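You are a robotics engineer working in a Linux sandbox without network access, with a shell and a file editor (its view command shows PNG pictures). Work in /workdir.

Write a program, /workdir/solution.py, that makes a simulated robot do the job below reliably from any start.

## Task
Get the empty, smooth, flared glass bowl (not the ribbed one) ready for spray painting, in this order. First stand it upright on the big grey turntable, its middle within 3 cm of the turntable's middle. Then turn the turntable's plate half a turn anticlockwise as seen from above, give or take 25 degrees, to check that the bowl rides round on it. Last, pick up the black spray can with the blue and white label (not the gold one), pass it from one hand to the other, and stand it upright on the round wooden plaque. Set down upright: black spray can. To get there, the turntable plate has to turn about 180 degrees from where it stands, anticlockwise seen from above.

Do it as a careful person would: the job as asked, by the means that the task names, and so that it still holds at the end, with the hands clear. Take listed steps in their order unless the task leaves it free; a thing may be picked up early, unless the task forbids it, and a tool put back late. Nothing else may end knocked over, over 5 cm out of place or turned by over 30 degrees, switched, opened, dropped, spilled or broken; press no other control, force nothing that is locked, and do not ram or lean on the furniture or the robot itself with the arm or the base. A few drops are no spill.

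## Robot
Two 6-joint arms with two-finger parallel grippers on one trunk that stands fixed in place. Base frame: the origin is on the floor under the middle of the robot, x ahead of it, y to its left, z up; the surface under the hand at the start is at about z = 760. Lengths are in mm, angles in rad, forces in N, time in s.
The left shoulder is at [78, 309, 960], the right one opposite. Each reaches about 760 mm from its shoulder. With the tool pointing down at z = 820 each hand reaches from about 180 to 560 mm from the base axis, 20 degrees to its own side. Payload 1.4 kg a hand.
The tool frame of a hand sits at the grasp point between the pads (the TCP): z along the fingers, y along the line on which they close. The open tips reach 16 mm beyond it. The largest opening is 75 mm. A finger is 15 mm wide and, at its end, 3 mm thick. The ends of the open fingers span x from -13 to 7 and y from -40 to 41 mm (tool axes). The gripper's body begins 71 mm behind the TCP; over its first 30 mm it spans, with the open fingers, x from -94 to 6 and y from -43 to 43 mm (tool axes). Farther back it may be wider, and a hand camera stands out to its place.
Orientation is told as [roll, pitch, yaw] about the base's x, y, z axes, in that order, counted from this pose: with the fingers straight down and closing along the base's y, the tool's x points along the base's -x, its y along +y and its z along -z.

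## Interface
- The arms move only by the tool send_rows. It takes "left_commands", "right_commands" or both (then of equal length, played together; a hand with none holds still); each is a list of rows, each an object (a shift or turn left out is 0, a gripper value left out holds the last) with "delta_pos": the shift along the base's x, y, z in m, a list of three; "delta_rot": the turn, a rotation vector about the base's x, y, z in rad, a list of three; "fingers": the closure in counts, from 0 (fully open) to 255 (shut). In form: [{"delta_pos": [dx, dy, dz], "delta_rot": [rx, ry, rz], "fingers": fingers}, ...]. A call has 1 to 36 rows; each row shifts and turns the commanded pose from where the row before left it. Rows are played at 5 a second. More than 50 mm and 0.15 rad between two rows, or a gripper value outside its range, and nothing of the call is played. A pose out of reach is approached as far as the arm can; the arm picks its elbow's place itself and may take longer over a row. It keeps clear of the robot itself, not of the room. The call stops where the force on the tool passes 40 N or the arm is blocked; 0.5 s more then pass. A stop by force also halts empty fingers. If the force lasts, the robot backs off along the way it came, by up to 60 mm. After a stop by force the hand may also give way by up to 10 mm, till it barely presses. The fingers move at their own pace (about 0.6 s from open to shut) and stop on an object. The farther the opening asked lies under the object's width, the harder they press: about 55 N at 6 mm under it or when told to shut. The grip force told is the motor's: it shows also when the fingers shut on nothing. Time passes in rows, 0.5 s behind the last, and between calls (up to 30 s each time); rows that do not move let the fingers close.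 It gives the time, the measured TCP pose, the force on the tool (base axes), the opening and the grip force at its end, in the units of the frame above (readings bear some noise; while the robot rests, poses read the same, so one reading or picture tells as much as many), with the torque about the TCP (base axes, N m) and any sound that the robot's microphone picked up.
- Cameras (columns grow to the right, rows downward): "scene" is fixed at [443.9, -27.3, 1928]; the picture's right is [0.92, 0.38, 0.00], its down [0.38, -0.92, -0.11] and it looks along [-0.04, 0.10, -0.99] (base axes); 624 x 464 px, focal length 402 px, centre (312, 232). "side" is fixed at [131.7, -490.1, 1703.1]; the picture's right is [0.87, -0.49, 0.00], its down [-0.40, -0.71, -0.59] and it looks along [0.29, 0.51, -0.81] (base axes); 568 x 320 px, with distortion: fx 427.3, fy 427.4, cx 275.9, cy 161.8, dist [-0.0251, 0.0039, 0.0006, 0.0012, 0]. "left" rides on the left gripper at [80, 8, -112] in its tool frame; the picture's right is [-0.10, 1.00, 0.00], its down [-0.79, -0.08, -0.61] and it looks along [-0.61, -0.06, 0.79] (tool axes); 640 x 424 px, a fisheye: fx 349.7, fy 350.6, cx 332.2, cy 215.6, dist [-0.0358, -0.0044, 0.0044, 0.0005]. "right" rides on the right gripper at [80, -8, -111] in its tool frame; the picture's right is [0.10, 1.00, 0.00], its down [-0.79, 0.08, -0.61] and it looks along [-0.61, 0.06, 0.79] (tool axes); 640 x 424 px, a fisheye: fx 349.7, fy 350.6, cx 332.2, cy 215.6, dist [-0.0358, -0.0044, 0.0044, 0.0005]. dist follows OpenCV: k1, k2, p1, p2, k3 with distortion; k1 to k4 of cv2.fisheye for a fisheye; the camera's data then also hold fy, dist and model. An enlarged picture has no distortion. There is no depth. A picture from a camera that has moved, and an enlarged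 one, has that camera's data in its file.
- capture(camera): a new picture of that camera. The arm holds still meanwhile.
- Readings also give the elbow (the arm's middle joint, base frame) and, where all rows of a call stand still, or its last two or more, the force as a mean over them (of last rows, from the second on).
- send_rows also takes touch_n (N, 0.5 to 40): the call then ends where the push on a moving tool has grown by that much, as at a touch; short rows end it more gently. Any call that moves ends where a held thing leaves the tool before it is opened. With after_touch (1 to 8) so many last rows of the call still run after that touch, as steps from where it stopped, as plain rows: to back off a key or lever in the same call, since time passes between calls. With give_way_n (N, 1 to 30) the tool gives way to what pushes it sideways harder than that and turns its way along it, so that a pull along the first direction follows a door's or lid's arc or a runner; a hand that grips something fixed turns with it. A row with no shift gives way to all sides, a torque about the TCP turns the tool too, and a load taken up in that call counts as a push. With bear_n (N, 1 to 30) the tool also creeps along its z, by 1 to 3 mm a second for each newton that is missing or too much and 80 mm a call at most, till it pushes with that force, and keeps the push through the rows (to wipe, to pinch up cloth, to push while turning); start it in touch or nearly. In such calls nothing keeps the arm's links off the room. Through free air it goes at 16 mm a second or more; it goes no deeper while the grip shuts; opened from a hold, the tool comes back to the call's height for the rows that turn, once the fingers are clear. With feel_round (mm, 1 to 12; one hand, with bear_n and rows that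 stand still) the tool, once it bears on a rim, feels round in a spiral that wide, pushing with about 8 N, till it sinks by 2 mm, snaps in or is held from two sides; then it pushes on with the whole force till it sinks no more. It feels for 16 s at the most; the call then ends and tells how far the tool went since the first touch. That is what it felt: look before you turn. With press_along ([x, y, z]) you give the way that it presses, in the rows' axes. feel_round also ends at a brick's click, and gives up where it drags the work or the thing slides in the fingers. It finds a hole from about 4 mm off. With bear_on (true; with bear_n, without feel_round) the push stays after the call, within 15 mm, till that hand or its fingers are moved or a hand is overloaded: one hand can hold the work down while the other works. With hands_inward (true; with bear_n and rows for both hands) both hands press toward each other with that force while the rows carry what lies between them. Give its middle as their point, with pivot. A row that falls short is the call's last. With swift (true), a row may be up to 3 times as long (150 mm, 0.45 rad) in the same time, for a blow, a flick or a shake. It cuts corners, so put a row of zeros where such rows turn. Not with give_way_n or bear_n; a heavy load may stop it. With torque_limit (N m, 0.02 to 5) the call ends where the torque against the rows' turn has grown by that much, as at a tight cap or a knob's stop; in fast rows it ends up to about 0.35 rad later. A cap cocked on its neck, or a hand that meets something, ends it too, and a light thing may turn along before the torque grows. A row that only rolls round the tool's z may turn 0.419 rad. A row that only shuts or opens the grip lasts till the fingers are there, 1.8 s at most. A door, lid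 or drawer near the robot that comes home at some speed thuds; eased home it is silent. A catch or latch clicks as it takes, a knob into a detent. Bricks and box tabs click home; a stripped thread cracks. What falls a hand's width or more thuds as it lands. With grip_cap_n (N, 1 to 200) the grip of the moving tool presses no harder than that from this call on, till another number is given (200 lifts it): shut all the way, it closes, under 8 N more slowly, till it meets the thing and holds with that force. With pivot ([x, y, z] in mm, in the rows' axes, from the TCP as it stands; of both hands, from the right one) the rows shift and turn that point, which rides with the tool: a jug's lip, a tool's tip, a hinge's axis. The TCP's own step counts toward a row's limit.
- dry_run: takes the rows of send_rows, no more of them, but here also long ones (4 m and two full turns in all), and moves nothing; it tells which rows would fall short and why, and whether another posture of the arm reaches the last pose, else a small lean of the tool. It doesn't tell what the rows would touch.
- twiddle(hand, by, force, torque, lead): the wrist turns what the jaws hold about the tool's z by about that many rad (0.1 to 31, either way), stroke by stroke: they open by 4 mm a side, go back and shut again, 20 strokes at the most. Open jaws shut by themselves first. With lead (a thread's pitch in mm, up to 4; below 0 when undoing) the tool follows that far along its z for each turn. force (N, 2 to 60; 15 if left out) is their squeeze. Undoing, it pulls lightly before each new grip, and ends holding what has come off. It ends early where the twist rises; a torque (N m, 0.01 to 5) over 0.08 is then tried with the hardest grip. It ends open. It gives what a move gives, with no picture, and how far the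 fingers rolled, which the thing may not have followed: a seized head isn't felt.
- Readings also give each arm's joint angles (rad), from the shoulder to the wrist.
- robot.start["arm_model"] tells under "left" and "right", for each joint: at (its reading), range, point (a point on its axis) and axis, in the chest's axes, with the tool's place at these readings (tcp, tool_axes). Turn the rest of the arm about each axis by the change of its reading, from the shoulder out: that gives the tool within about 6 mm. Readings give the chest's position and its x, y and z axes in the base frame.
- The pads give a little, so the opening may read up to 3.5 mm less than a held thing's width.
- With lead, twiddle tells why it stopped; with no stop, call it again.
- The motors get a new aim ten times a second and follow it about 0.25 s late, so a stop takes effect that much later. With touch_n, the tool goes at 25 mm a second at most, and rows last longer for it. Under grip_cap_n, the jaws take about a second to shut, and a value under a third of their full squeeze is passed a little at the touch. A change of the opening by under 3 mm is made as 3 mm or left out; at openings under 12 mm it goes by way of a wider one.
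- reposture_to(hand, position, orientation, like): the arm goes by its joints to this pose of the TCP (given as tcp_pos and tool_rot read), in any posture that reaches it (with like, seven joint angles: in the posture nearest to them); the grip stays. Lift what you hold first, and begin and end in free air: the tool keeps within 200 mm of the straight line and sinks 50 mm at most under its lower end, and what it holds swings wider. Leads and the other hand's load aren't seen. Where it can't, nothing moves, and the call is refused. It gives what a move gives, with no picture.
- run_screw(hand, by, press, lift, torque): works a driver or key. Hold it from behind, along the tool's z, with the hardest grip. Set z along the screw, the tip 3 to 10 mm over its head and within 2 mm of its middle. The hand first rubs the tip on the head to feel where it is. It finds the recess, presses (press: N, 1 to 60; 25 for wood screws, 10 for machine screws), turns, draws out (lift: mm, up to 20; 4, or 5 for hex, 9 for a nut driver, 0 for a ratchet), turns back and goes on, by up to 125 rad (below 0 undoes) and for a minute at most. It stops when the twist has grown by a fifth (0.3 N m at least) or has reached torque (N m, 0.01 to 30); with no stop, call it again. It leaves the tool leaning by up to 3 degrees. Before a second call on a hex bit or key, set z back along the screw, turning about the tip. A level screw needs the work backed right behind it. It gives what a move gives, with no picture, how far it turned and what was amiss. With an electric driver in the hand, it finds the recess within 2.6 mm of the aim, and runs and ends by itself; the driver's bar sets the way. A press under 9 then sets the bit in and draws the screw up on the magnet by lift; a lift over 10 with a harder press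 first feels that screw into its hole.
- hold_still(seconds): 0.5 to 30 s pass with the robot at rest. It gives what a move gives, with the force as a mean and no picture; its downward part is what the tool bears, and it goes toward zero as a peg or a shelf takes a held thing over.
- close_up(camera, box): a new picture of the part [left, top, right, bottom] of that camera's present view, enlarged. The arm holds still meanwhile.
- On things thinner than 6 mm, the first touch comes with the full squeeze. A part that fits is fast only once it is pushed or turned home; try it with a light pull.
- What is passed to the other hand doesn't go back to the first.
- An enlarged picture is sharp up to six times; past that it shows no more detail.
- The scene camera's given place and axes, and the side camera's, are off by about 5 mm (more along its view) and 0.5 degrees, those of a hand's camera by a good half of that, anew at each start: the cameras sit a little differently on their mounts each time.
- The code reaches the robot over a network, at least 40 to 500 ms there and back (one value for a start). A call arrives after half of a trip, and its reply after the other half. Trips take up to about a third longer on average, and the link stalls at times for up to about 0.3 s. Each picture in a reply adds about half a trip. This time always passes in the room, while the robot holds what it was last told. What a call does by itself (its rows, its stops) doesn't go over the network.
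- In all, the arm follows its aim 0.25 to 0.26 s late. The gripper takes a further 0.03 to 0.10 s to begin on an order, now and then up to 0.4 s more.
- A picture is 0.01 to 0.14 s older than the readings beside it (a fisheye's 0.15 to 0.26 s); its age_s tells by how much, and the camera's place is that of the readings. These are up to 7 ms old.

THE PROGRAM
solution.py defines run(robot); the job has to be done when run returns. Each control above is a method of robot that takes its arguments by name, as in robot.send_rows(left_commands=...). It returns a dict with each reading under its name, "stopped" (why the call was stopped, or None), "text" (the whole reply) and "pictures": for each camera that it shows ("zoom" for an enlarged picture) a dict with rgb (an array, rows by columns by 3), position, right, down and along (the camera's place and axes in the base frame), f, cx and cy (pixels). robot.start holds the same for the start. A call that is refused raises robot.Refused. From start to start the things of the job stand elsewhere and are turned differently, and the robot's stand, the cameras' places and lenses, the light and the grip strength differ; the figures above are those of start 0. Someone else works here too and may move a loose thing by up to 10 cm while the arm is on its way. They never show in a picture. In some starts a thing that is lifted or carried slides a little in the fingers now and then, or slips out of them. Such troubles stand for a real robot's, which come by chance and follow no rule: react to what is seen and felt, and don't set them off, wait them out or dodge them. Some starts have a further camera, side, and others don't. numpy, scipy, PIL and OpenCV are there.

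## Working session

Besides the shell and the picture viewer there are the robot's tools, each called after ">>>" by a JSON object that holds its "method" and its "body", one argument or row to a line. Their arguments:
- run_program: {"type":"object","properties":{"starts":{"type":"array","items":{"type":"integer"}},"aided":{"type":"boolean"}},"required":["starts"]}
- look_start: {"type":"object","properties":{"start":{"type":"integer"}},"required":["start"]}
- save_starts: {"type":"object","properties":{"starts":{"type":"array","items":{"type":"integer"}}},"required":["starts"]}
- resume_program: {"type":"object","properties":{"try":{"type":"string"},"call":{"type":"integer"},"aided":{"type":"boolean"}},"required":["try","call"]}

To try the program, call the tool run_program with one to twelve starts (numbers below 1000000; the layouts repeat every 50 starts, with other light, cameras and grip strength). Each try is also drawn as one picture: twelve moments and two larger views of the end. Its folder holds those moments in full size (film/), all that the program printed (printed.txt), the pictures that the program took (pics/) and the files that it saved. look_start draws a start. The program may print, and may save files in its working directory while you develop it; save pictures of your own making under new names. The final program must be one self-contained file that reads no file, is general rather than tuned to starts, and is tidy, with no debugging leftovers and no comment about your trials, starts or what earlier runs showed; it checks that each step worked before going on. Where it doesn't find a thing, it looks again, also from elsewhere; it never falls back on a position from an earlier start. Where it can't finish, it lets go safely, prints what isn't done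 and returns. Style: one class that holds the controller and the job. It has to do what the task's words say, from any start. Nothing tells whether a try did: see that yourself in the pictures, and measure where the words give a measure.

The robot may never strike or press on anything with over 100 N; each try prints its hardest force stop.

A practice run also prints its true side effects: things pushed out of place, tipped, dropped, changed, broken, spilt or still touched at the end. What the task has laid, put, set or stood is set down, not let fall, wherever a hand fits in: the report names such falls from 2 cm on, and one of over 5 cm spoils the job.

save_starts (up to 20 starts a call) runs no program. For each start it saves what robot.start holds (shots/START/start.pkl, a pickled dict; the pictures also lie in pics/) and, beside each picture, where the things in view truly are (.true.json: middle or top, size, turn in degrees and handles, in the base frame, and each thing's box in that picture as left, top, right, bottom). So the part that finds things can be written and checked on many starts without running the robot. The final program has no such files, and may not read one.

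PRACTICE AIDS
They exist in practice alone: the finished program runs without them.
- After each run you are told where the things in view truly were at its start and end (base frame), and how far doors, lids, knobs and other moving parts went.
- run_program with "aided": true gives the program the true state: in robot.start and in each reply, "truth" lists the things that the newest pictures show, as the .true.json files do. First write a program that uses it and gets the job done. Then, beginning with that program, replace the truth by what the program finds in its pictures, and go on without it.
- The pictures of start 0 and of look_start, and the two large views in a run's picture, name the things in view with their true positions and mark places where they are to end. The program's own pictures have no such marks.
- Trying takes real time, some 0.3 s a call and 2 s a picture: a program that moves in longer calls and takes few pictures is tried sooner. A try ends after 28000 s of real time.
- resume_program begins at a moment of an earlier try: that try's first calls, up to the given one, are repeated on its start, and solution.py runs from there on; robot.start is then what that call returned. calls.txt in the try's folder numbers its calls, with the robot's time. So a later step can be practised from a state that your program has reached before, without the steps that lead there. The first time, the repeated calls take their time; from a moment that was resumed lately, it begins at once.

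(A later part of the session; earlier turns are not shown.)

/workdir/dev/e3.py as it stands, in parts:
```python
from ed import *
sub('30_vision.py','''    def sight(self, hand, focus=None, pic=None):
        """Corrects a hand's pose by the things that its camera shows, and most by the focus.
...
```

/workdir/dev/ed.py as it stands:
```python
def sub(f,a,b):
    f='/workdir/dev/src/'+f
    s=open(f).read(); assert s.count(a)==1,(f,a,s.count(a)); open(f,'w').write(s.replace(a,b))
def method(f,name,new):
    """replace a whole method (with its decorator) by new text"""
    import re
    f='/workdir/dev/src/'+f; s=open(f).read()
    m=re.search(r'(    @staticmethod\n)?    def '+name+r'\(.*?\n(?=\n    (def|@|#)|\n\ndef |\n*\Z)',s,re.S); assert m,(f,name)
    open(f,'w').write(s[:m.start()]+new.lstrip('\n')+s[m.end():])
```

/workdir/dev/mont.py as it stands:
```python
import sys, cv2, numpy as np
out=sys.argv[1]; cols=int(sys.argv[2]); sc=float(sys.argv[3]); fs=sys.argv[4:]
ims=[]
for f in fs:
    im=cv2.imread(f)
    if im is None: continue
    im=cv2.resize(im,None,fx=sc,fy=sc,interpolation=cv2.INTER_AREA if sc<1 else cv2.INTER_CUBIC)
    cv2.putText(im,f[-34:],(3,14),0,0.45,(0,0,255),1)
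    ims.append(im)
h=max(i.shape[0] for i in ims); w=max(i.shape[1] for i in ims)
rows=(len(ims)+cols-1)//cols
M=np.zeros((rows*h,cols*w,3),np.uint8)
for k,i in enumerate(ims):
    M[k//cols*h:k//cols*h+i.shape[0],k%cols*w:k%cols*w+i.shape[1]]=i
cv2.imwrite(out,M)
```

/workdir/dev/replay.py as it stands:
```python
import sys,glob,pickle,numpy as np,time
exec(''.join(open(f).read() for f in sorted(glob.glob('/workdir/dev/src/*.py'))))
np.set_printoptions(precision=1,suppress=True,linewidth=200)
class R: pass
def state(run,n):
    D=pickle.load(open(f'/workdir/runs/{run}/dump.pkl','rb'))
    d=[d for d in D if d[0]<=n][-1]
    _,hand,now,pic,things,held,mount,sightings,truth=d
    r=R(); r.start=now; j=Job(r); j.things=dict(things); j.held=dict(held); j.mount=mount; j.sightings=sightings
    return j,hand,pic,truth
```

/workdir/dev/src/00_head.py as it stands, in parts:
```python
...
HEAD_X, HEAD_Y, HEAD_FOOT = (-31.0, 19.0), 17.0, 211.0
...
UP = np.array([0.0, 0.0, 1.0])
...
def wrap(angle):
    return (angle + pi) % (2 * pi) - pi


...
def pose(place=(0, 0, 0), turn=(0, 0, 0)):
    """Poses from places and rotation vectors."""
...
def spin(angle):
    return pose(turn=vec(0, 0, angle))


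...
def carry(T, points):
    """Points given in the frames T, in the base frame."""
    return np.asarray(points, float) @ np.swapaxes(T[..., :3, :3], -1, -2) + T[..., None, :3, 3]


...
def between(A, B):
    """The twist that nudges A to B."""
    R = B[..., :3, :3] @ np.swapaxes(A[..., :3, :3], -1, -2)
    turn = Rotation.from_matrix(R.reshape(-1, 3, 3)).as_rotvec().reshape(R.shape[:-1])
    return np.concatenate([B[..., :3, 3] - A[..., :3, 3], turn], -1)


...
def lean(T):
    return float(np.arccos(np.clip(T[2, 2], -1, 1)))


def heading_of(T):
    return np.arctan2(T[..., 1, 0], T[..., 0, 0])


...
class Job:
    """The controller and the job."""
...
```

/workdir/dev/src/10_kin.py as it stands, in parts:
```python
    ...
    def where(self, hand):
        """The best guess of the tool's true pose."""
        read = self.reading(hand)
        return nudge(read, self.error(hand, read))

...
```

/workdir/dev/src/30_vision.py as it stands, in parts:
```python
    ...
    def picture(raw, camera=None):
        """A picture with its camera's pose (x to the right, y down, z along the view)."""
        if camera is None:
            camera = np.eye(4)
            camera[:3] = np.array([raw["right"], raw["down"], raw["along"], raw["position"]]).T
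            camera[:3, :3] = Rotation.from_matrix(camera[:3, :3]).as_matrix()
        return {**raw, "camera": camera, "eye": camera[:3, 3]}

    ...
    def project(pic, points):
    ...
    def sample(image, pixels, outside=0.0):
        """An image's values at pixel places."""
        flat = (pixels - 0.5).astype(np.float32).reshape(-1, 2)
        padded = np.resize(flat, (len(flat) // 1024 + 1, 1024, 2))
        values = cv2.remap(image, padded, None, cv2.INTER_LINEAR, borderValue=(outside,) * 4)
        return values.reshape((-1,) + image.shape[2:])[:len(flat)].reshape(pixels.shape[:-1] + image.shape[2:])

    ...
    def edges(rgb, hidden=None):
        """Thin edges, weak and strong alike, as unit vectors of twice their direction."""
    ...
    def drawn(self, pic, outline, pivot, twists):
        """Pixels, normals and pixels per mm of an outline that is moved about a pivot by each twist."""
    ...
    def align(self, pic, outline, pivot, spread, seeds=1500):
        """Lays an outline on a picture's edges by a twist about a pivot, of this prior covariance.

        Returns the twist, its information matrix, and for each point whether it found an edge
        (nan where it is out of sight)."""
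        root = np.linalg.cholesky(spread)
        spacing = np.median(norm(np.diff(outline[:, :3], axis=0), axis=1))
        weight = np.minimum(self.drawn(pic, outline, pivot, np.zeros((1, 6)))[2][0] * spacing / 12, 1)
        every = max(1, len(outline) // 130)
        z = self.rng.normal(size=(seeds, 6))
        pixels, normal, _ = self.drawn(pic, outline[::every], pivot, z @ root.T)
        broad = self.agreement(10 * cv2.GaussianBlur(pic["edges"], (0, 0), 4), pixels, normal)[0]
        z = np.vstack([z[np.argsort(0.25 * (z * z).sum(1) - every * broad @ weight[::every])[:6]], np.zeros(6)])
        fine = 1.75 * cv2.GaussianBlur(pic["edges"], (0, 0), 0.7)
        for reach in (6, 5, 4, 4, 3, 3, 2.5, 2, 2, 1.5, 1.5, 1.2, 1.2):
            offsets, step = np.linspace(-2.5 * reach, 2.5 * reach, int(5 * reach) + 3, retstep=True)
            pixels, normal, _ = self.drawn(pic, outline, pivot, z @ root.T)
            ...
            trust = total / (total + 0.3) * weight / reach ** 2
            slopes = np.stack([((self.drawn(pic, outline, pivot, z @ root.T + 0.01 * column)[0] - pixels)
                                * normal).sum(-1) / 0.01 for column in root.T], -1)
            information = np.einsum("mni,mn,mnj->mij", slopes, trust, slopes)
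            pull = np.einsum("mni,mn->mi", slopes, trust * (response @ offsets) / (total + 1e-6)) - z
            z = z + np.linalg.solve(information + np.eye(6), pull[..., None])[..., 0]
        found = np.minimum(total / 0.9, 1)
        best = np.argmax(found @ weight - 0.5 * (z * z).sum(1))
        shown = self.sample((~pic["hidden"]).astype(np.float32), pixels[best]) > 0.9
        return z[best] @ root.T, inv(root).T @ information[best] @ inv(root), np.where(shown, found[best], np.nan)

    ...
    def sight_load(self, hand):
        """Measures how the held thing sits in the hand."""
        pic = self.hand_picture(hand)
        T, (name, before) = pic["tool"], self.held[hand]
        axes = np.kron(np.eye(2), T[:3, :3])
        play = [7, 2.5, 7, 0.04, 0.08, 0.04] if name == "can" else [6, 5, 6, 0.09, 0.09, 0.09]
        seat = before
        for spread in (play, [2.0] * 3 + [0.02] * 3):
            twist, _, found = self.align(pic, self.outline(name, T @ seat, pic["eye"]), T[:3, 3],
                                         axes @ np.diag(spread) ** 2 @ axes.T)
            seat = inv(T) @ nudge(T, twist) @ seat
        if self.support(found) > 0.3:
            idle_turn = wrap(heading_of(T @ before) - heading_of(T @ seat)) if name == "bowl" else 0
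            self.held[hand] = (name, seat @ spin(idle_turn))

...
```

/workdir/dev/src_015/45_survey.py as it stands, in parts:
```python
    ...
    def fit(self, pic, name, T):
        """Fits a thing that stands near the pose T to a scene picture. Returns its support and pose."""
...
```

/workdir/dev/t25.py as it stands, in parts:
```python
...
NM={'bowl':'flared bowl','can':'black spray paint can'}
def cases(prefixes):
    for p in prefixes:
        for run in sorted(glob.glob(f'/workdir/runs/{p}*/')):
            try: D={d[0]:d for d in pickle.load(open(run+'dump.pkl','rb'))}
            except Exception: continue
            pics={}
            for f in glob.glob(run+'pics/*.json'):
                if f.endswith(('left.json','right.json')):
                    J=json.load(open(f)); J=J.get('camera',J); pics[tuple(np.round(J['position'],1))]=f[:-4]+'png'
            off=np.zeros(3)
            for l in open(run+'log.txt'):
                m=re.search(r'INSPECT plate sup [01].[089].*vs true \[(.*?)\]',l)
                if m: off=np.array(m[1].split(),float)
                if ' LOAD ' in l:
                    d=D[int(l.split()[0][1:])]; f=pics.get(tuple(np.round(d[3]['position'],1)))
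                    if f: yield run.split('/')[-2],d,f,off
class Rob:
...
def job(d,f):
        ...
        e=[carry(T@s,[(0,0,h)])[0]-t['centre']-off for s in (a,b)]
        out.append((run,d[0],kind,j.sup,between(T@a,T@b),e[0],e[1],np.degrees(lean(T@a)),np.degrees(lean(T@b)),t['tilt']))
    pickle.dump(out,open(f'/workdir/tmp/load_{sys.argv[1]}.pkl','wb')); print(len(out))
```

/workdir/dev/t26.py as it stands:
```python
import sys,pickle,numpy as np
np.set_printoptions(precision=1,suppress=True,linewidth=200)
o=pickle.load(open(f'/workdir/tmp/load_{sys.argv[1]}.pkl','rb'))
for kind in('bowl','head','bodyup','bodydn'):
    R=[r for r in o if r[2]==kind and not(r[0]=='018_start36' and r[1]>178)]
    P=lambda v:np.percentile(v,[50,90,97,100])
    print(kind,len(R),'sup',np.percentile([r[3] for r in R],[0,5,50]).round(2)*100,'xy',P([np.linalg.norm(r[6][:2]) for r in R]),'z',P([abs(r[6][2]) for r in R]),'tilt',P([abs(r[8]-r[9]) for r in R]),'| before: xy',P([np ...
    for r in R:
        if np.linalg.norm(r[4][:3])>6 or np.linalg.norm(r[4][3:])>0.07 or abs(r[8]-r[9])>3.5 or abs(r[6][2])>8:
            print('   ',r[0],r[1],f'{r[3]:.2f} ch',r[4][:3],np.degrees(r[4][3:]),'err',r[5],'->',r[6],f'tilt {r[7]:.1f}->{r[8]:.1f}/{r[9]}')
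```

```bash
cd /workdir/dev; cp -r src src_018; python3 - <<'E'
from ed import *
sub('30_vision.py','''        weight = np.minimum(self.drawn(pic, outline, pivot, np.zeros((1, 6)))[2][0] * spacing / 12, 1)
''','''        open_view = (~pic["hidden"]).astype(np.float32)
        pixels, _, scale = self.drawn(pic, outline, pivot, np.zeros((1, 6)))
        weight = np.minimum(scale[0] * spacing / 12, 1) * (self.sample(open_view, pixels[0]) > 0.9)
''')
sub('30_vision.py','''        shown = self.sample((~pic["hidden"]).astype(np.float32), pixels[best]) > 0.9
''','''        shown = self.sample(open_view, pixels[best]) > 0.9
''')
E
sed -i 's/if np.linalg.norm(r\[4\]\[:3\])>6 or np.linalg.norm(r\[4\]\[3:\])>0.07 or abs(r\[8\]-r\[9\])>3.5 or abs(r\[6\]\[2\])>8:/if (abs(r[8]-r[9])>3.5 or abs(r[6][2])>7) and not(r[0]=="011_start4" and r[1]>300):/' t26.py
python3 t25.py v1 011 015 016 017 018; python3 t26.py v1
```

```text
373
bowl 120 sup [44. 56. 73.] xy [ 3.5  8.5 13.9 15.9] z [ 2.   4.2  8.7 20.1] tilt [ 0.4  1.2  1.9 14.1] | before: xy [ 3.2  9.4 14.3 23.2] z [ 2.   4.  12.9 25.8] tilt [0.6 1.4 2.3 9.7]
    011_start5 218 0.56 ch [ 5.9 -5.1  6.8] [-3.1 -3.5 -0. ] err [ 6.2 -1.1  0.4] -> [ 9.2 -3.6  7. ] tilt 1.4->4.8/3
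    011_start5 224 0.55 ch [-1.2 -5.8  7.7] [-2.9 -1.8 -0. ] err [ 8.3 -4.5  6.2] -> [ 5.6 -8.  13.8] tilt 0.3->3.3/5
    011_start5 239 0.47 ch [ 7.9 11.7 -4.2] [ -1.9 -12.9  -0.6] err [ 12.8 -19.4  25.8] -> [10.2 -6.  20.1] tilt 1.3->14.1/0
    016_start25 54 0.62 ch [17.6 -1.6  7.2] [-2.4 -6.9 -0. ] err [-10.   -7.6   0.1] -> [ 1.9 -7.3  7.1] tilt 1.9->5.4/2
    017_start22 51 0.77 ch [-9.7  2.8 -9.4] [-2.7  2.6  0.1] err [ -5.2 -10.5  20.4] -> [-12.7  -5.5  10.8] tilt 1.2->4.9/3
    018_start56 54 0.59 ch [  5.9 -11.8  11.2] [-7.2 -3.2 -0. ] err [-1.  -0.8  0.5] -> [ 2.3 -6.7 11.3] tilt 1.4->7.4/2
head 130 sup [64. 69. 81.] xy [ 4.5  8.1 10.  15.2] z [1.6 4.1 5.6 6.3] tilt [0.8 2.7 4.  4.8] | before: xy [ 4.6  8.6 10.  15.4] z [ 1.5  4.3  5.8 12.8] tilt [0.6 2.5 4.3 5.3]
    011_start6 178 0.73 ch [-0.7 14.1  3.2] [ 4.7  0.2 -0. ] err [0.5 5.1 2.8] -> [0.2 9.9 5.6] tilt 0.2->4.5/1
    011_start6 184 0.75 ch [-0.5  0.4 -0. ] [0.1 0.2 0. ] err [2.3 8.  4.3] -> [2.2 8.1 4.3] tilt 0.3->0.5/5
    011_start8 134 0.73 ch [ 6.  15.8  2.4] [ 4.8 -1.7  0.1] err [ 1.3 -8.5  2.9] -> [ 3.9 -2.1  4.9] tilt 0.1->4.9/1
    011_start8 154 0.64 ch [-0.3  4.1  0.8] [ 1.4  0.  -0. ] err [ 0.4  0.2 -0.7] -> [0.2 1.4 0.1] tilt 1.4->0.2/4
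    015_start9 325 0.72 ch [-1.6 11.4 -0.2] [4.6 0.7 0.2] err [0.8 1.7 1.1] -> [0.6 3.9 0.4] tilt 0.7->5.2/1
    016_start29 146 0.72 ch [0.  0.2 0.1] [ 0.1 -0.   0.2] err [1.8 2.1 4. ] -> [1.8 2.1 4.1] tilt 0.6->0.7/5
    017_start22 218 0.73 ch [-0.1  0.1 -0.1] [-0.   0.  -0.1] err [4.1 6.2 5.3] -> [4.1 6.3 5.2] tilt 0.4->0.4/4
    018_start37 168 0.74 ch [11.4 10.2  2.4] [ 3.4 -3.8  0.1] err [1.  7.7 3.8] -> [ 4.9 11.3  5.7] tilt 0.8->5.8/1
    018_start52 147 0.77 ch [-1.6  6.2  1.5] [ 2.5  0.9 -0.1] err [2.8 0.4 2.6] -> [2.9 1.7 3.7] tilt 2.2->4.6/1
bodyup 82 sup [58. 62. 79.] xy [ 5.1  9.7 11.8 17.8] z [1.8 4.4 5.4 6.7] tilt [1.2 2.6 3.1 3.9] | before: xy [ 4.5  8.4 11.9 15.9] z [ 2.1  5.2  6.4 10.2] tilt [1.1 2.5 3.3 4.7]
    016_start29 168 0.79 ch [ 4.3  0.3 -0.1] [ 0.  -1.  -0.4] err [-0.9  1.9  3.3] -> [1.5 2.2 3.1] tilt 0.3->1.1/5
bodydn 33 sup [ 0.  0. 82.] xy [ 4.9  8.4 10.2 15.6] z [ 3.  12.9 16.3 16.9] tilt [0.6 1.7 2.  3.4] | before: xy [ 5.   8.1 13.1 16.4] z [ 3.1 10.6 11.6 14.8] tilt [0.9 2.9 3.4 3.6]
    011_start4 194 0.84 ch [-1.5 -1.4 -0.2] [-0.7  1.  -0.1] err [ 7.9 -0.3 -9.3] -> [ 8.4 -0.3 -9.4] tilt 0.2->1.2/2
    011_start4 252 0.68 ch [3.8 6.2 8.6] [ 2.8 -1.6 -0.1] err [ -6.6 -15.   -1.1] -> [ -6.  -14.5   7.3] tilt 0.5->3.4/3
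    011_start4 256 0.42 ch [ 7.5  9.2 -4.5] [ 2.7 -2.2 -0.4] err [ -4.7 -12.  -10.2] -> [ -1.6  -8.1 -15. ] tilt 0.4->3.7/4
    018_start54 156 0.88 ch [ 0.1 -0.2 -0.1] [-0.8  0.   0. ] err [5.6 5.4 8.6] -> [5.7 6.9 8.5] tilt 0.8->0.3/1
```

```bash
cd /workdir/runs; grep -h -E '^#(54) .*LOAD' 016_start25/log.txt 018_start56/log.txt | cut -c1-170;  grep -h -E '^#(218|224|239) .*LOAD' 011_start5/log.txt | cut -c1-170; grep -h -E '^#(53) .*LOAD' 015_start16/log.txt | cut -c1-170; python3 /workdir/dev/mont.py /workdir/tmp/m.png 2 1.0 016_start25/v054.jpg 018_start56/v054.jpg 011_start5/v218.jpg 015_start16/v053.jpg
```

```text
#54 t111 LOAD left bowl sup 0.62 change [17.2 -1.6  7.5] [-2.4 -6.8 -0. ] | vs true [ 1.6 -7.2  7.3] tilt 5.3/2 z781.0
#54 t101 LOAD left bowl sup 0.59 change [  6.4 -11.7  11.1] [-7.1 -3.5 -0. ] | vs true [ -2.3 -10.2  11.2] tilt 7.4/2 z771.0
#218 t373 LOAD right bowl sup 0.55 change [ 5.2 -5.4  7.2] [-3.3 -3.4 -0. ] | vs true [17.3  1.7  7.4] tilt 4.9/3 z762.0
#224 t380 LOAD right bowl sup 0.56 change [-2.1 -6.2  8.2] [-3.  -1.7 -0. ] | vs true [13.5 -2.8 14.3] tilt 3.4/5 z760.0
#239 t402 LOAD right bowl sup 0.35 change [ -5.2  -2.4 -13. ] [-10.6  -4.4  -0.5] | vs true [12.7 -7.6 11.8] tilt 11.5/0 z760.0
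#53 t110 LOAD left bowl sup 0.66 change [25.6 -3.5 11.1] [ -3.5 -10.9  -0.3] | vs true [16.2 -2.2 11.6] tilt 10.3/2 z773.0
```

View /workdir/tmp/m.png

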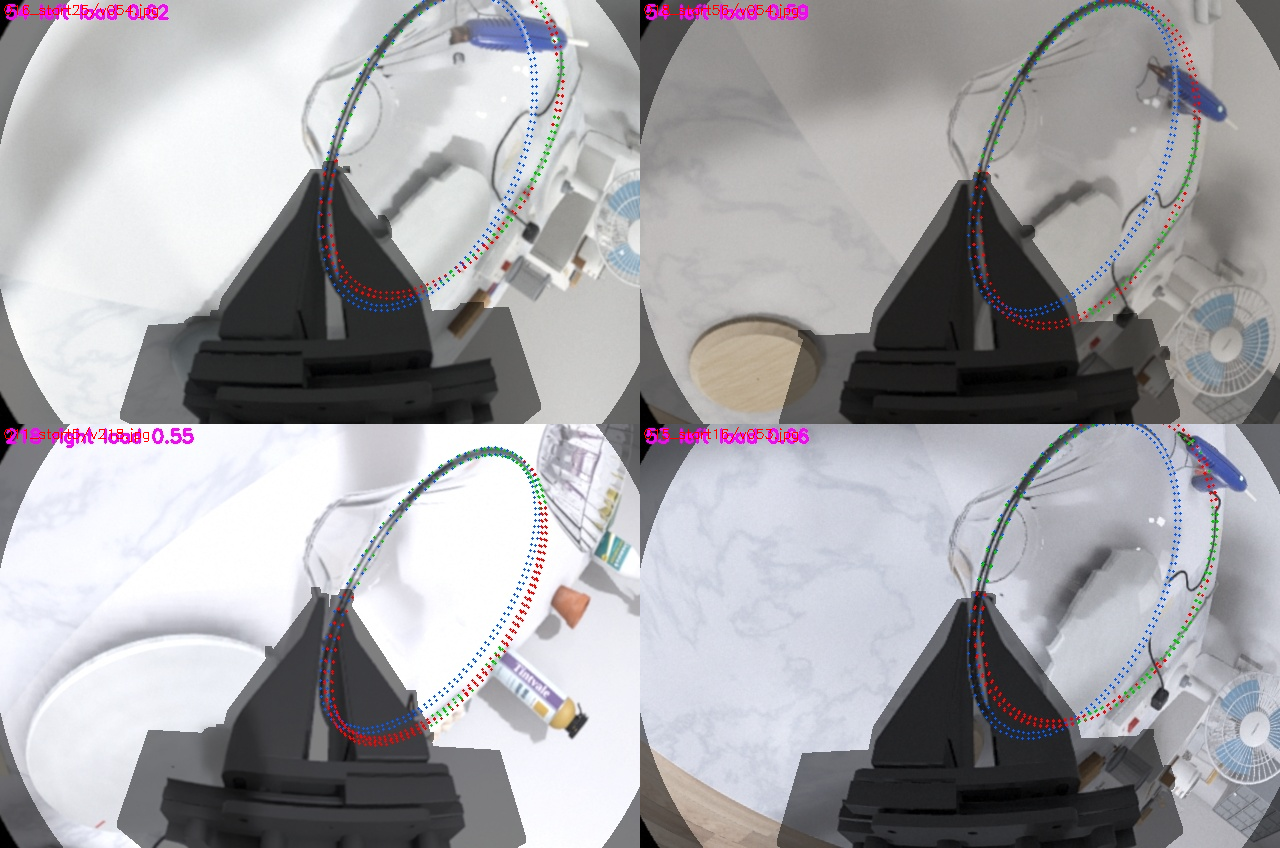

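```bash
cd /workdir/dev; python3 - <<'E'
s=open('t25.py').read()
s=s.replace("t['tilt']))","t['tilt'],between(np.eye(4),b@inv(a))))")
open('t25.py','w').write(s)
E
python3 t25.py v1 011 015 016 017 018; python3 - <<'E'
import pickle,numpy as np
np.set_printoptions(precision=1,suppress=True,linewidth=200)
o=pickle.load(open('/workdir/tmp/load_v1.pkl','rb'))
for kind in('bowl','head','bodyup'):
    R=[r for r in o if r[2]==kind]; A=np.array([r[10] for r in R]); A[:,3:]=np.degrees(A[:,3:])
    print(kind); print(np.percentile(A,[0,3,16,50,84,97,100],axis=0))
    if kind=='bowl':
        for r,a in zip(R,A):
            if np.linalg.norm(a[:3])>6 or np.linalg.norm(a[3:])>3.5: print(r[0],r[1],round(r[3],2),a,r[6],round(r[8],1),r[9])
E
```

```text
373
bowl
[[ -3.7 -18.4  -7.  -11.6  -5.1  -4.6]
 [ -2.3  -2.4  -4.5  -2.8  -1.9  -1.6]
 [ -0.9  -0.8  -1.9  -1.8  -0.3  -0.3]
 [ -0.2  -0.    0.7  -0.1   0.2  -0. ]
 [  0.6   0.8   3.3   0.8   0.7   0.5]
 [  7.6   1.9   8.3   1.5   1.7   1.1]
 [ 14.2   3.1  15.3   9.4   2.6   1.8]]
011_start5 211 0.58 [-0.9  0.4  7.3 -2.4  1.4  1. ] [5.7 0.8 0.2] 1.7 1
011_start5 218 0.56 [-0.6  1.8 -1.6 -2.5 -3.4 -2.1] [ 9.2 -3.6  7. ] 4.8 3
011_start5 224 0.55 [-0.3 -0.4 -7.  -1.  -2.8 -1.8] [ 5.6 -8.  13.8] 3.3 5
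011_start5 233 0.64 [14.2 -4.3  3.7  9.4 -1.3  0.7] [-0.7 -0.4  1.6] 0.3 0
011_start5 239 0.47 [ 13.9 -18.4  15.3 -11.6  -3.7  -4.6] [10.2 -6.  20.1] 14.1 0
015_start10 57 0.66 [-0.8  0.3  8.9 -0.8 -1.   0.8] [-2.3  3.3  0.3] 2.1 2
015_start9 48 0.73 [-2.2  2.7  9.4 -2.2  0.6  0.4] [6.9 6.5 0.1] 2.0 1
015_start9 58 0.83 [ 4.9 -1.5 -4.7  1.6  2.6  1.8] [-1.9  3.7  2.6] 3.2 4
016_start25 54 0.62 [ 6.7  2.7  4.  -6.6  2.5  1.8] [ 1.9 -7.3  7.1] 5.4 2
016_start5 54 0.76 [ 0.  -1.4 -6.6  1.1 -0.5 -0.4] [ 1.9 -0.7  1.4] 2.7 3
017_start14 57 0.84 [ 9.6 -2.8  9.8  3.6  0.1 -0.1] [-2.  -6.1  4.2] 4.4 3
017_start22 51 0.77 [ 8.8 -3.8  2.9  3.6 -0.8 -0.7] [-12.7  -5.5  10.8] 4.9 3
018_start33 54 0.79 [ 3.4 -0.3  5.4 -0.1  2.  -1.5] [-1.2 -2.3  2.3] 1.9 2
018_start36 48 0.51 [ 3.2  1.7  7.8 -2.8  0.1  0.1] [7.7 3.5 1. ] 2.1 1
018_start53 44 0.66 [-3.7  2.   5.8 -2.4  0.1  0. ] [7.  2.7 2. ] 2.3 1
018_start56 54 0.59 [-1.2  3.1 -1.2 -5.  -5.1 -3.5] [ 2.3 -6.7 11.3] 7.4 2
head
[[-0.6 -2.5 -5.4 -1.5 -5.1 -2.1]
 [-0.5 -1.4 -4.  -0.8 -4.  -1.1]
 [-0.2 -0.5 -0.9 -0.4 -0.7 -0.3]
 [ 0.  -0.  -0.1 -0.   0.1  0.1]
 [ 0.3  0.3  0.3  0.4  0.9  0.7]
 [ 3.2  1.2  3.3  0.9  2.   1.1]
 [ 9.   1.9  8.8  2.7  3.1  1.3]]
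bodyup
[[-6.8 -2.2 -6.9 -2.8 -6.1 -3.6]
 [-4.5 -2.  -3.9 -2.4 -3.9 -1.7]
 [-1.7 -0.7 -2.  -0.6 -2.1 -0.7]
 [-0.4  0.  -0.4 -0.  -0.5 -0. ]
 [ 0.1  0.8  0.1  1.3  0.2  0.7]
 [ 0.6  1.4  1.   3.3  1.2  1.2]
 [ 3.2  2.2  2.2  4.4  2.3  1.7]]
```

```bash
cd /workdir/dev; python3 - <<'E'
from ed import *
sub('30_vision.py','''[7, 2.5, 7, 0.04, 0.08, 0.04] if name == "can" else [6, 5, 6, 0.09, 0.09, 0.09]''','''[6, 2.5, 6, 0.03, 0.03, 0.025]''')
sub('30_vision.py','''(play, [2.0] * 3 + [0.02] * 3)''','''(play, np.array(play) / 3)''')
E
python3 t25.py v2 011 015 016 017 018; python3 t26.py v2
```

```text
373
bowl 120 sup [22. 56. 71.] xy [ 3.3  8.2 13.7 23.2] z [ 2.   4.4  8.5 25.8] tilt [0.5 1.1 1.5 7.4] | before: xy [ 3.2  9.4 14.3 23.2] z [ 2.   4.  12.9 25.8] tilt [0.6 1.4 2.3 9.7]
    011_start5 224 0.58 ch [-2.3 -5.3  7.5] [-2.5 -1.5 -0. ] err [ 8.3 -4.5  6.2] -> [ 4.8 -7.7 13.6] tilt 0.3->2.8/5
    011_start5 233 0.56 ch [-9.2 14.4 -2.7] [-1.9  1.8 -0.3] err [  7.9 -12.6  18.7] -> [ 0.2  3.4 16.2] tilt 9.7->7.4/0
    011_start5 239 0.22 ch [0. 0. 0.] [0. 0. 0.] err [ 12.8 -19.4  25.8] -> [ 12.8 -19.4  25.8] tilt 1.3->1.3/0
    017_start22 51 0.80 ch [-9.6  2.7 -9.6] [-2.7  2.6  0.1] err [ -5.2 -10.5  20.4] -> [-12.7  -5.6  10.7] tilt 1.2->4.9/3
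head 130 sup [64. 69. 81.] xy [ 4.8  8.2  9.3 15.2] z [1.6 4.  5.4 6.3] tilt [0.7 2.7 3.9 4.5] | before: xy [ 4.6  8.6 10.  15.4] z [ 1.5  4.3  5.8 12.8] tilt [0.6 2.5 4.3 5.3]
    011_start6 184 0.75 ch [-0.4  0.4 -0. ] [0.1 0.2 0. ] err [2.3 8.  4.3] -> [2.2 8.2 4.3] tilt 0.3->0.5/5
    011_start8 154 0.66 ch [-0.4  2.9  0.7] [ 1.1  0.1 -0. ] err [ 0.4  0.2 -0.7] -> [0.3 0.9 0. ] tilt 1.4->0.4/4
    016_start29 146 0.71 ch [-0.   0.2  0.1] [0.1 0.  0.1] err [1.8 2.1 4. ] -> [1.8 2.2 4.1] tilt 0.6->0.7/5
    017_start22 218 0.73 ch [-0.1  0.1 -0.1] [-0.  0. -0.] err [4.1 6.2 5.3] -> [4.1 6.3 5.2] tilt 0.4->0.4/4
    018_start33 139 0.72 ch [13.9 -2.2  2.9] [-0.7 -5.3 -0.3] err [ 5.8 -1.   0.5] -> [ 9.1 -1.8  3. ] tilt 0.7->4.9/1
    018_start33 143 0.73 ch [-2.2  1.  -1.1] [ 0.6  0.9 -0. ] err [ 8.4 -4.2  5.1] -> [ 8.1 -4.4  4. ] tilt 0.8->1.8/6
    018_start33 153 0.71 ch [-1.8  1.2 -1. ] [ 0.6  0.9 -0.1] err [ 8.6 -3.6  3.9] -> [ 8.6 -3.6  2.9] tilt 0.7->1.6/6
    018_start33 156 0.71 ch [-1.2  0.7 -1. ] [ 0.4  0.7 -0. ] err [ 8.3 -3.   5.4] -> [ 8.4 -3.1  4.4] tilt 0.9->1.4/5
bodyup 82 sup [58. 62. 79.] xy [ 4.9  9.4 11.6 17.5] z [1.8 4.4 5.8 6.7] tilt [1.1 2.5 3.1 4. ] | before: xy [ 4.5  8.4 11.9 15.9] z [ 2.1  5.2  6.4 10.2] tilt [1.1 2.5 3.3 4.7]
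    016_start29 168 0.79 ch [ 3.8  0.3 -0.2] [ 0.1 -0.8 -0.2] err [-0.9  1.9  3.3] -> [1.3 2.2 3.1] tilt 0.3->1.0/5
bodydn 33 sup [ 0.  0. 81.] xy [ 5.   8.8 12.5 15.4] z [ 3.  10.5 12.8 12.9] tilt [0.6 1.9 3.4 3.4] | before: xy [ 5.   8.1 13.1 16.4] z [ 3.1 10.6 11.6 14.8] tilt [0.9 2.9 3.4 3.6]
    011_start4 194 0.81 ch [-1.1 -1.1 -0.1] [-0.5  0.7 -0. ] err [ 7.9 -0.3 -9.3] -> [ 8.3 -0.4 -9.4] tilt 0.2->0.9/2
    011_start4 256 0.45 ch [ 0.8  1.1 -2.7] [ 0.3 -0.2  0. ] err [ -4.7 -12.  -10.2] -> [ -4.3 -11.6 -12.9] tilt 0.4->0.6/4
    018_start54 156 0.89 ch [ 0.1 -0.1 -0.1] [-0.7 -0.   0. ] err [5.6 5.4 8.6] -> [5.7 6.8 8.5] tilt 0.8->0.3/1
```

```bash
cd /workdir/runs/018_start33; grep -v '   [lr] ' log.txt | awk -F'[# ]' '$2>=120 && $2<=200' | cut -c1-200;  python3 /workdir/dev/mont.py /workdir/tmp/m.png 2 1.0 v135.jpg v139.jpg v143.jpg $(ls v14[4-9].jpg v15[0-2].jpg 2>/dev/null| head -1)
```

```text
#120 t262 INSPECT plaque sup 0.81 at [338.5  -7.2 760. ] | vs true [-6.5 -2.2  0. ] tilt 0.0/0 z760.0
#121 t262 INSPECT bowl sup 0.96 at [ 619.9 -148.3  786. ] | vs true [-8.1 -3.3 -0. ] tilt 0.0/0 z786.0
#122 t262 INSPECT can sup 0.85 at [326.5 145.2 760. ] | vs true [-5.5 -2.8  0.5] tilt 0.0/0 z760.0 dyaw 0
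#123 t262 TURN 179.3 true 181.0 left 1
#123 t262 MOVE_CAN
#123 t262 TAKE left can [  1.5   0.  216.4]z[-8.7  0.  -5. ]
#127 t277 SIGHT left can sup 0.66 change [-1.3 -3.7 -1.1] [-0.7 -1.3  0.2] err [-15.1 -10.1   4.9] [-6.1 -2.2  1.7] | vs true [-5.5 -2.8  0.5] tilt 0.0/0 z760.0 dyaw 0
#130 t282 SIGHT left can sup 0.73 change [-0.5 -0.8  0.5] [-0.   0.1 -0.1] err [-14.8 -10.7   5.8] [-5.9 -2.3  1.8] | vs true [-5.5 -2.8  0.5] tilt 0.0/0 z760.0 dyaw 0
#133 t286 SIGHT left can sup 0.46 change [-0.3  0.5  0.1] [-0.2 -0.1  0. ] err [-14.3  -9.6   6.9] [-5.9 -2.5  1.8] | vs true [-5.5 -2.8  0.5] tilt 0.0/0 z760.0 dyaw 0
#135 t289 LIFT left
#139 t295 LOAD left can sup 0.72 change [14.5 -2.5  2.9] [-0.8 -5.5 -0.1] | vs true [-1.4 -4.1  3. ] tilt 5.1/1 z786.0 dyaw -1
#140 t298 BRING left [338.5  -7.2 772. ]z[ 0.  0. 10.]
#143 t303 LOAD left can sup 0.72 change [ 0.1 -0.3 -0.2] [ 0.1 -0.  -0.1] | vs true [-2.2 -6.9  4.9] tilt 0.9/6 z792.0 dyaw -1
#143 t303 TAKE right can [  4.9  -4.9 125. ]z[ 6.6 -6.6 -3.4]
#147 t312 SIGHT right can sup 0.43 REJECTED change [-0.1 -0.  -0. ] [-0.1 -0.  -0. ] err [-15.7  -1.1  -4.7] [-0.2 -2.1  0.6] | vs true [-3.2 -5.9  3.9] tilt 0.9/6 z793.0 dyaw -1
#147 t312 SAY Setback: the can is not where it was seen.
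#153 t326 LOAD left can sup 0.72 change [-0.2 -0.1 -0. ] [-0.   0.1 -0. ] | vs true [-2.1 -6.   3.8] tilt 0.7/6 z794.0 dyaw -1
#153 t326 BRING left [450. -60. 760.]z[ 0.  0. 10.]
#154 t330 SET_DOWN left 
#156 t331 LOAD left can sup 0.76 change [-5.6  4.6 -1.3] [ 1.6  2.1 -0.1] | vs true [-3.9 -3.9  4. ] tilt 3.2/5 z782.0 dyaw -0
#160 t338 LET_GO left
#167 t356 SURVEY
#169 t356 INSPECT plate sup 0.80 at [ 617.2 -144.3  786. ] | vs true [-10.8  -2.3  -0. ] tilt 0.0/None z0
#170 t356 INSPECT plaque sup 0.80 at [338.5  -7.2 760. ] | vs true [-6.5 -2.2  0. ] tilt 0.0/0 z760.0
#171 t356 INSPECT bowl sup 0.95 at [ 619.8 -148.3  786. ] | vs true [-8.2 -3.3 -0. ] tilt 0.0/0 z786.0
#172 t356 INSPECT can sup 0.81 at [445.4 -55.4 760. ] | vs true [-6.6 -2.4  0.5] tilt 0.0/0 z760.0 dyaw 1
#173 t356 TURN 179.3 true 181.0 left 1
#173 t356 MOVE_CAN
#173 t356 TAKE left can [  1.5   0.  216.4]z[-8.7  0.  -5. ]
#176 t369 SIGHT left can sup 0.68 change [-0.7  2.5 -2.3] [-0.7 -0.7  0. ] err [-16.8  -4.8   6.9] [-6.1 -0.5  2. ] | vs true [-6.6 -2.4  0.5] tilt 0.0/0 z760.0 dyaw 1
#180 t374 SIGHT left can sup 0.77 change [-1.3 -1.8  0.1] [ 0.1  0.  -0.2] err [-18.1  -6.6   7. ] [-5.9 -0.5  1.9] | vs true [-6.6 -2.4  0.5] tilt 0.0/0 z760.0 dyaw 1
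#185 t380 SIGHT left can sup 0.51 change [ 0.7  0.4 -0.3] [-0.2 -0.3  0.1] err [-17.6  -6.4   7.3] [-5.9 -0.7  2. ] | vs true [-6.6 -2.4  0.5] tilt 0.0/0 z760.0 dyaw 1
#187 t384 LIFT left
#193 t393 LOAD left can sup 0.78 change [ 3.7 -5.1  1. ] [-1.6 -1.1 -0.2] | vs true [-5.  -4.2  1.7] tilt 0.9/1 z782.0 dyaw 1
#194 t394 BRING left [338.5  -7.2 772. ]z[ 0.  0. 10.]
#197 t399 LOAD left can sup 0.79 change [ 0.7 -0.5  0.1] [-0.2 -0.3 -0.2] | vs true [-4.9 -3.8  1.1] tilt 0.5/2 z799.0 dyaw 1
#197 t399 TAKE right can [  4.9  -4.9 125. ]z[ 6.6 -6.6 -3.4]
#200 t406 SIGHT right can sup 0.63 change [ 8.3 -3.3  4.1] [-0.9 -1.3 -0.1] err [-7.5 -4.4 -0.7] [-1.2 -3.5  0.5] | vs true [-3.9 -4.8  1.1] tilt 0.5/2 z798.0 dyaw 1[ WARN:0@0.006] global loadsave.cpp:275 findDecoder imread_('v135.jpg'): can't open/read file: check file path/integrity
```

View /workdir/tmp/m.png

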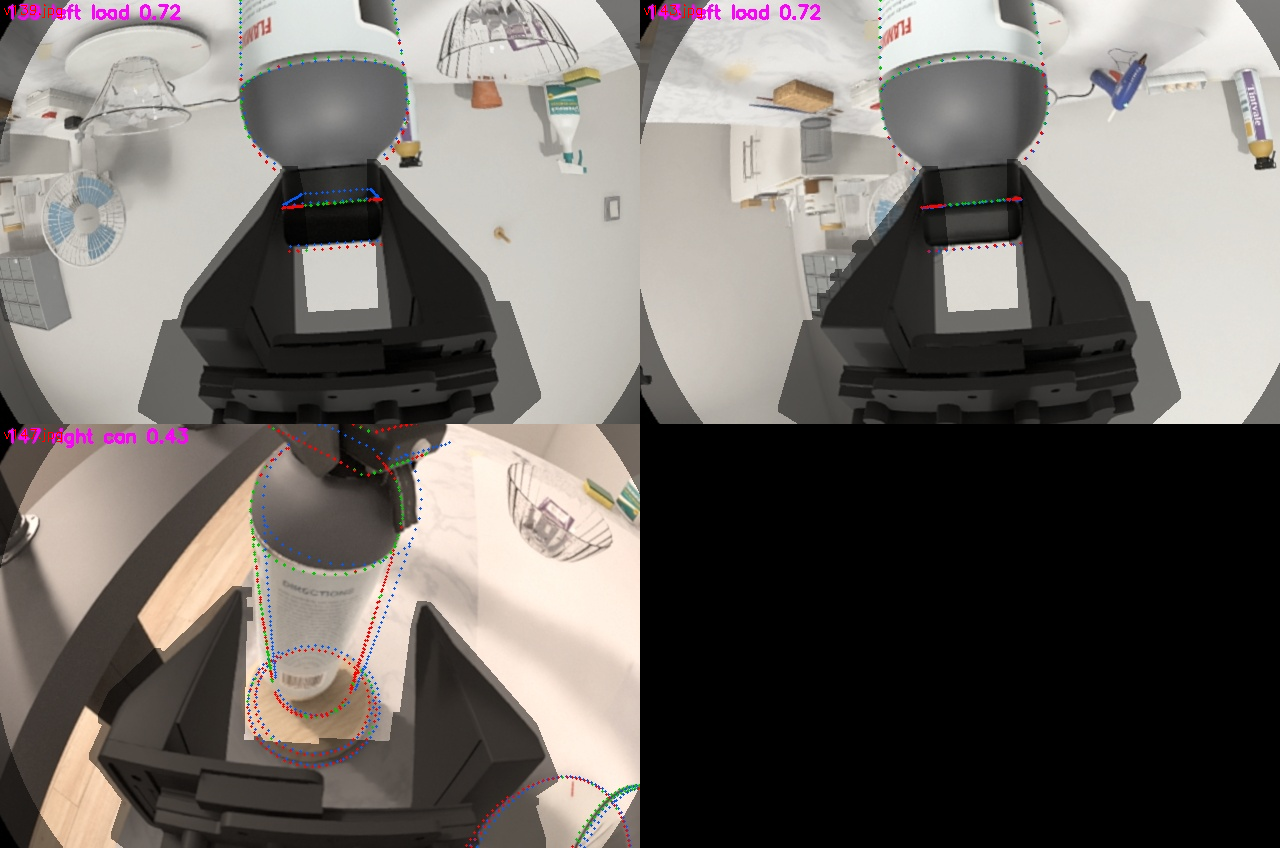

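```bash
cd /workdir/dev; cat > t27.py <<'E'
from t25 import *
import copy
C=[]; last=None
for run,d,f,off in cases(['011','015','016','017','018']):
    name,a=d[5][d[1]]
    if name=='can' and inv(a)[2,3]>190: C.append((run,d,f,off))
base=Job.outline
def variant(k):
    def outline(s,name,T,eye):
        o=base(s,name,T,eye)
        if name!='can': return o
        z=carry(inv(T),o[:,:3])[:,2]
        return o[[z<300,np.abs(z-HEAD_FOOT)>1,z<205][k]]
    return outline
res={}
for k in range(3):
    Job.outline=variant(k); E=[]
    for run,d,f,off in C:
        j,hand,truth=job(d,f); T=j.where(hand); a=j.held[hand][1]; j.sight_load(hand); b=j.held[hand][1]; t=truth.get(NM['can'])
        if not t: continue
        e=carry(T@b,[(0,0,113.5)])[0]-t['centre']-off
        E.append((j.sup*100,norm(e[:2]),abs(e[2]),abs(np.degrees(lean(T@b))-t['tilt']),np.degrees(norm(between(a,b)[3:]))))
        res.setdefault((run,d[0],desc if 0 else f'p{np.degrees(np.arccos(-inv(a)[2,2])):.0f} {"up" if inv(a)[2,0]>0.1 else "dn"}',t['tilt'],round(np.degrees(lean(T@a)),1)),[]).append((round(np.degrees(lean(T@b)),1),round(e[2],1)))
    print(k,len(E)); print(np.percentile(E,[0,50,90,97,100],axis=0))
for k,v in res.items():
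    if max(abs(x[0]-k[3]) for x in v)>2.5 or max(abs(x[1]) for x in v)>6: print(k,[tuple(map(float,x)) for x in v])
E
python3 t27.py
```

```text
0 130
[[64.   0.6  0.   0.   0.1]
 [80.8  4.8  1.6  0.7  0.5]
 [88.   8.2  4.   2.7  2.1]
 [89.3  9.3  5.4  3.9  3.1]
 [93.  15.2  6.3  4.5  5.4]]
1 130
[[72.6  0.6  0.2  0.   0. ]
 [87.1  4.4  1.4  0.6  0.7]
 [90.9  7.8  3.6  2.   2.2]
 [92.8  9.9  4.4  3.1  3.1]
 [96.1 13.9  6.3  4.5  3.9]]
2 130
[[69.6  0.4  0.   0.   0.1]
 [86.1  4.3  2.   0.8  1.2]
 [90.5  8.8  3.5  2.3  2.4]
 [93.4 10.4  5.3  3.1  3.6]
 [95.8 13.8 15.7  4.5  3.9]]
('011_start6', 184, 'p56 dn', 5, np.float64(0.3)) [(0.5, 4.3), (0.9, 2.3), (0.5, 2.1)]
('011_start8', 138, 'p55 dn', 4, np.float64(0.1)) [(1.1, -0.7), (4.0, -1.5), (0.9, -2.4)]
('011_start8', 154, 'p57 dn', 4, np.float64(1.4)) [(0.4, 0.0), (4.1, -1.2), (4.9, -2.1)]
('011_start8', 158, 'p55 dn', 3, np.float64(0.5)) [(0.6, -1.0), (0.1, -2.3), (0.7, -3.2)]
('015_start10', 132, 'p58 dn', 3, np.float64(0.8)) [(0.5, 2.0), (0.3, 0.5), (0.4, 0.1)]
('015_start11', 155, 'p56 dn', 5, np.float64(0.7)) [(2.5, 2.0), (0.5, 1.1), (0.8, 0.7)]
('015_start12', 115, 'p40 up', 1, np.float64(0.6)) [(0.7, 1.4), (0.7, 1.4), (0.5, -9.8)]
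('015_start12', 119, 'p43 up', 2, np.float64(0.7)) [(0.7, -6.3), (0.7, -6.3), (0.8, -15.7)]
('015_start13', 160, 'p59 dn', 2, np.float64(0.1)) [(2.7, 6.2), (1.9, 4.3), (2.5, 4.7)]
('016_start29', 142, 'p60 dn', 1, np.float64(0.6)) [(3.7, 4.3), (1.3, 2.3), (1.4, 2.5)]
('016_start29', 146, 'p56 dn', 5, np.float64(0.6)) [(0.7, 4.1), (1.5, 2.1), (0.8, 1.8)]
('016_start30', 142, 'p31 dn', 0, np.float64(0.3)) [(0.9, 1.4), (3.1, 1.1), (2.3, 1.5)]
('017_start22', 218, 'p57 dn', 4, np.float64(0.4)) [(0.4, 5.2), (1.8, 3.2), (1.3, 2.9)]
('017_start27', 161, 'p50 dn', 3, np.float64(0.5)) [(0.3, -1.5), (0.2, -1.6), (0.3, -1.4)]
('018_start33', 139, 'p60 dn', 1, np.float64(0.7)) [(4.9, 3.0), (0.7, 0.3), (0.8, 0.1)]
('018_start33', 143, 'p54 dn', 6, np.float64(0.8)) [(1.8, 4.0), (4.5, 2.9), (4.6, 2.9)]
('018_start33', 153, 'p54 dn', 6, np.float64(0.7)) [(1.6, 2.9), (2.6, 1.0), (4.2, 1.7)]
('018_start33', 156, 'p54 dn', 5, np.float64(0.9)) [(1.4, 4.4), (2.5, 2.6), (2.2, 2.6)]
('018_start33', 193, 'p60 dn', 1, np.float64(1.0)) [(3.8, 3.0), (1.6, 0.9), (1.7, 0.8)]
('018_start52', 147, 'p60 dn', 1, np.float64(2.2)) [(4.4, 3.7), (1.5, 1.9), (1.5, 2.0)]
('018_start52', 158, 'p57 dn', 3, np.float64(0.1)) [(0.2, 3.7), (3.9, 2.1), (0.3, 1.5)]
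('018_start53', 125, 'p51 dn', 1, np.float64(0.5)) [(0.6, 5.9), (0.7, 6.1), (0.8, 6.1)]
('018_start56', 195, 'p57 dn', 4, np.float64(0.7)) [(1.1, -0.5), (1.3, -2.6), (0.6, -2.8)]
```

```bash
cd /workdir/dev; cat > t28.py <<'E'
from t25 import *
C=[]
for run in sorted(sum([glob.glob(f'/workdir/runs/{p}*/') for p in ('011','015','016','017','018')],[])):
    D=pickle.load(open(run+'dump.pkl','rb')); d=D[0]
    T=d[4]['can']; 
    l=[l for l in open(run+'log.txt') if 'INSPECT can' in l][0]; dy=float(l.split('dyaw')[1])
    best=None
    for f in sorted(glob.glob(run+'pics/0[01]*_zoom.json')):
        J=json.load(open(f)); rgb=np.array(Image.open(f[:-4]+'png').convert('RGB')); pic=Job.picture({**J,'rgb':rgb})
        e=norm(Job.project(pic,T[:3,3]+135*UP)-np.array(rgb.shape[1::-1])/2)
        if best is None or e<best[0]: best=(e,pic)
    if best[0]<80: C.append((run,d,best[1],T@spin(-radians(dy))))
base=Job.outline
def variant(k):
    def outline(s,name,T,eye):
        o=base(s,name,T,eye); z=carry(inv(T),o[:,:3])[:,2]
        return o[[z<300,np.abs(z-HEAD_FOOT)>1][k]]
    return outline
for k in range(2):
    Job.outline=variant(k); E=[]
    for run,d,pic,T in C:
        r=Rob(); r.start=d[2]; j=Job(r); pic=dict(pic); pic['hidden']=np.zeros(pic['rgb'].shape[:2],bool); pic['edges']=j.edges(pic['rgb'],pic['hidden'])
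        s,F=j.fit(pic,'can',pose(T[:3,3]+j.rng.normal(size=3)*[3,3,0]))
        E.append((100*s,norm(F[:3,3]-T[:3,3]),abs(np.degrees(wrap(heading_of(F)-heading_of(T))))))
    print(k,len(E)); print(np.percentile(E,[0,50,90,97,100],axis=0))
E
time python3 t28.py
```

```text
0 48
[[52.2  0.   0. ]
 [74.7  0.   0.8]
 [82.4  0.   1. ]
 [86.5  0.1 54. ]
 [88.   1.  93.8]]
1 48
[[60.1  0.   0. ]
 [75.4  0.2  0.4]
 [84.7  0.4  1.1]
 [88.8  0.6  1.6]
 [91.3  1.1  1.8]]
real	1m13.931s
user	1m13.158s
sys	0m1.020s
```

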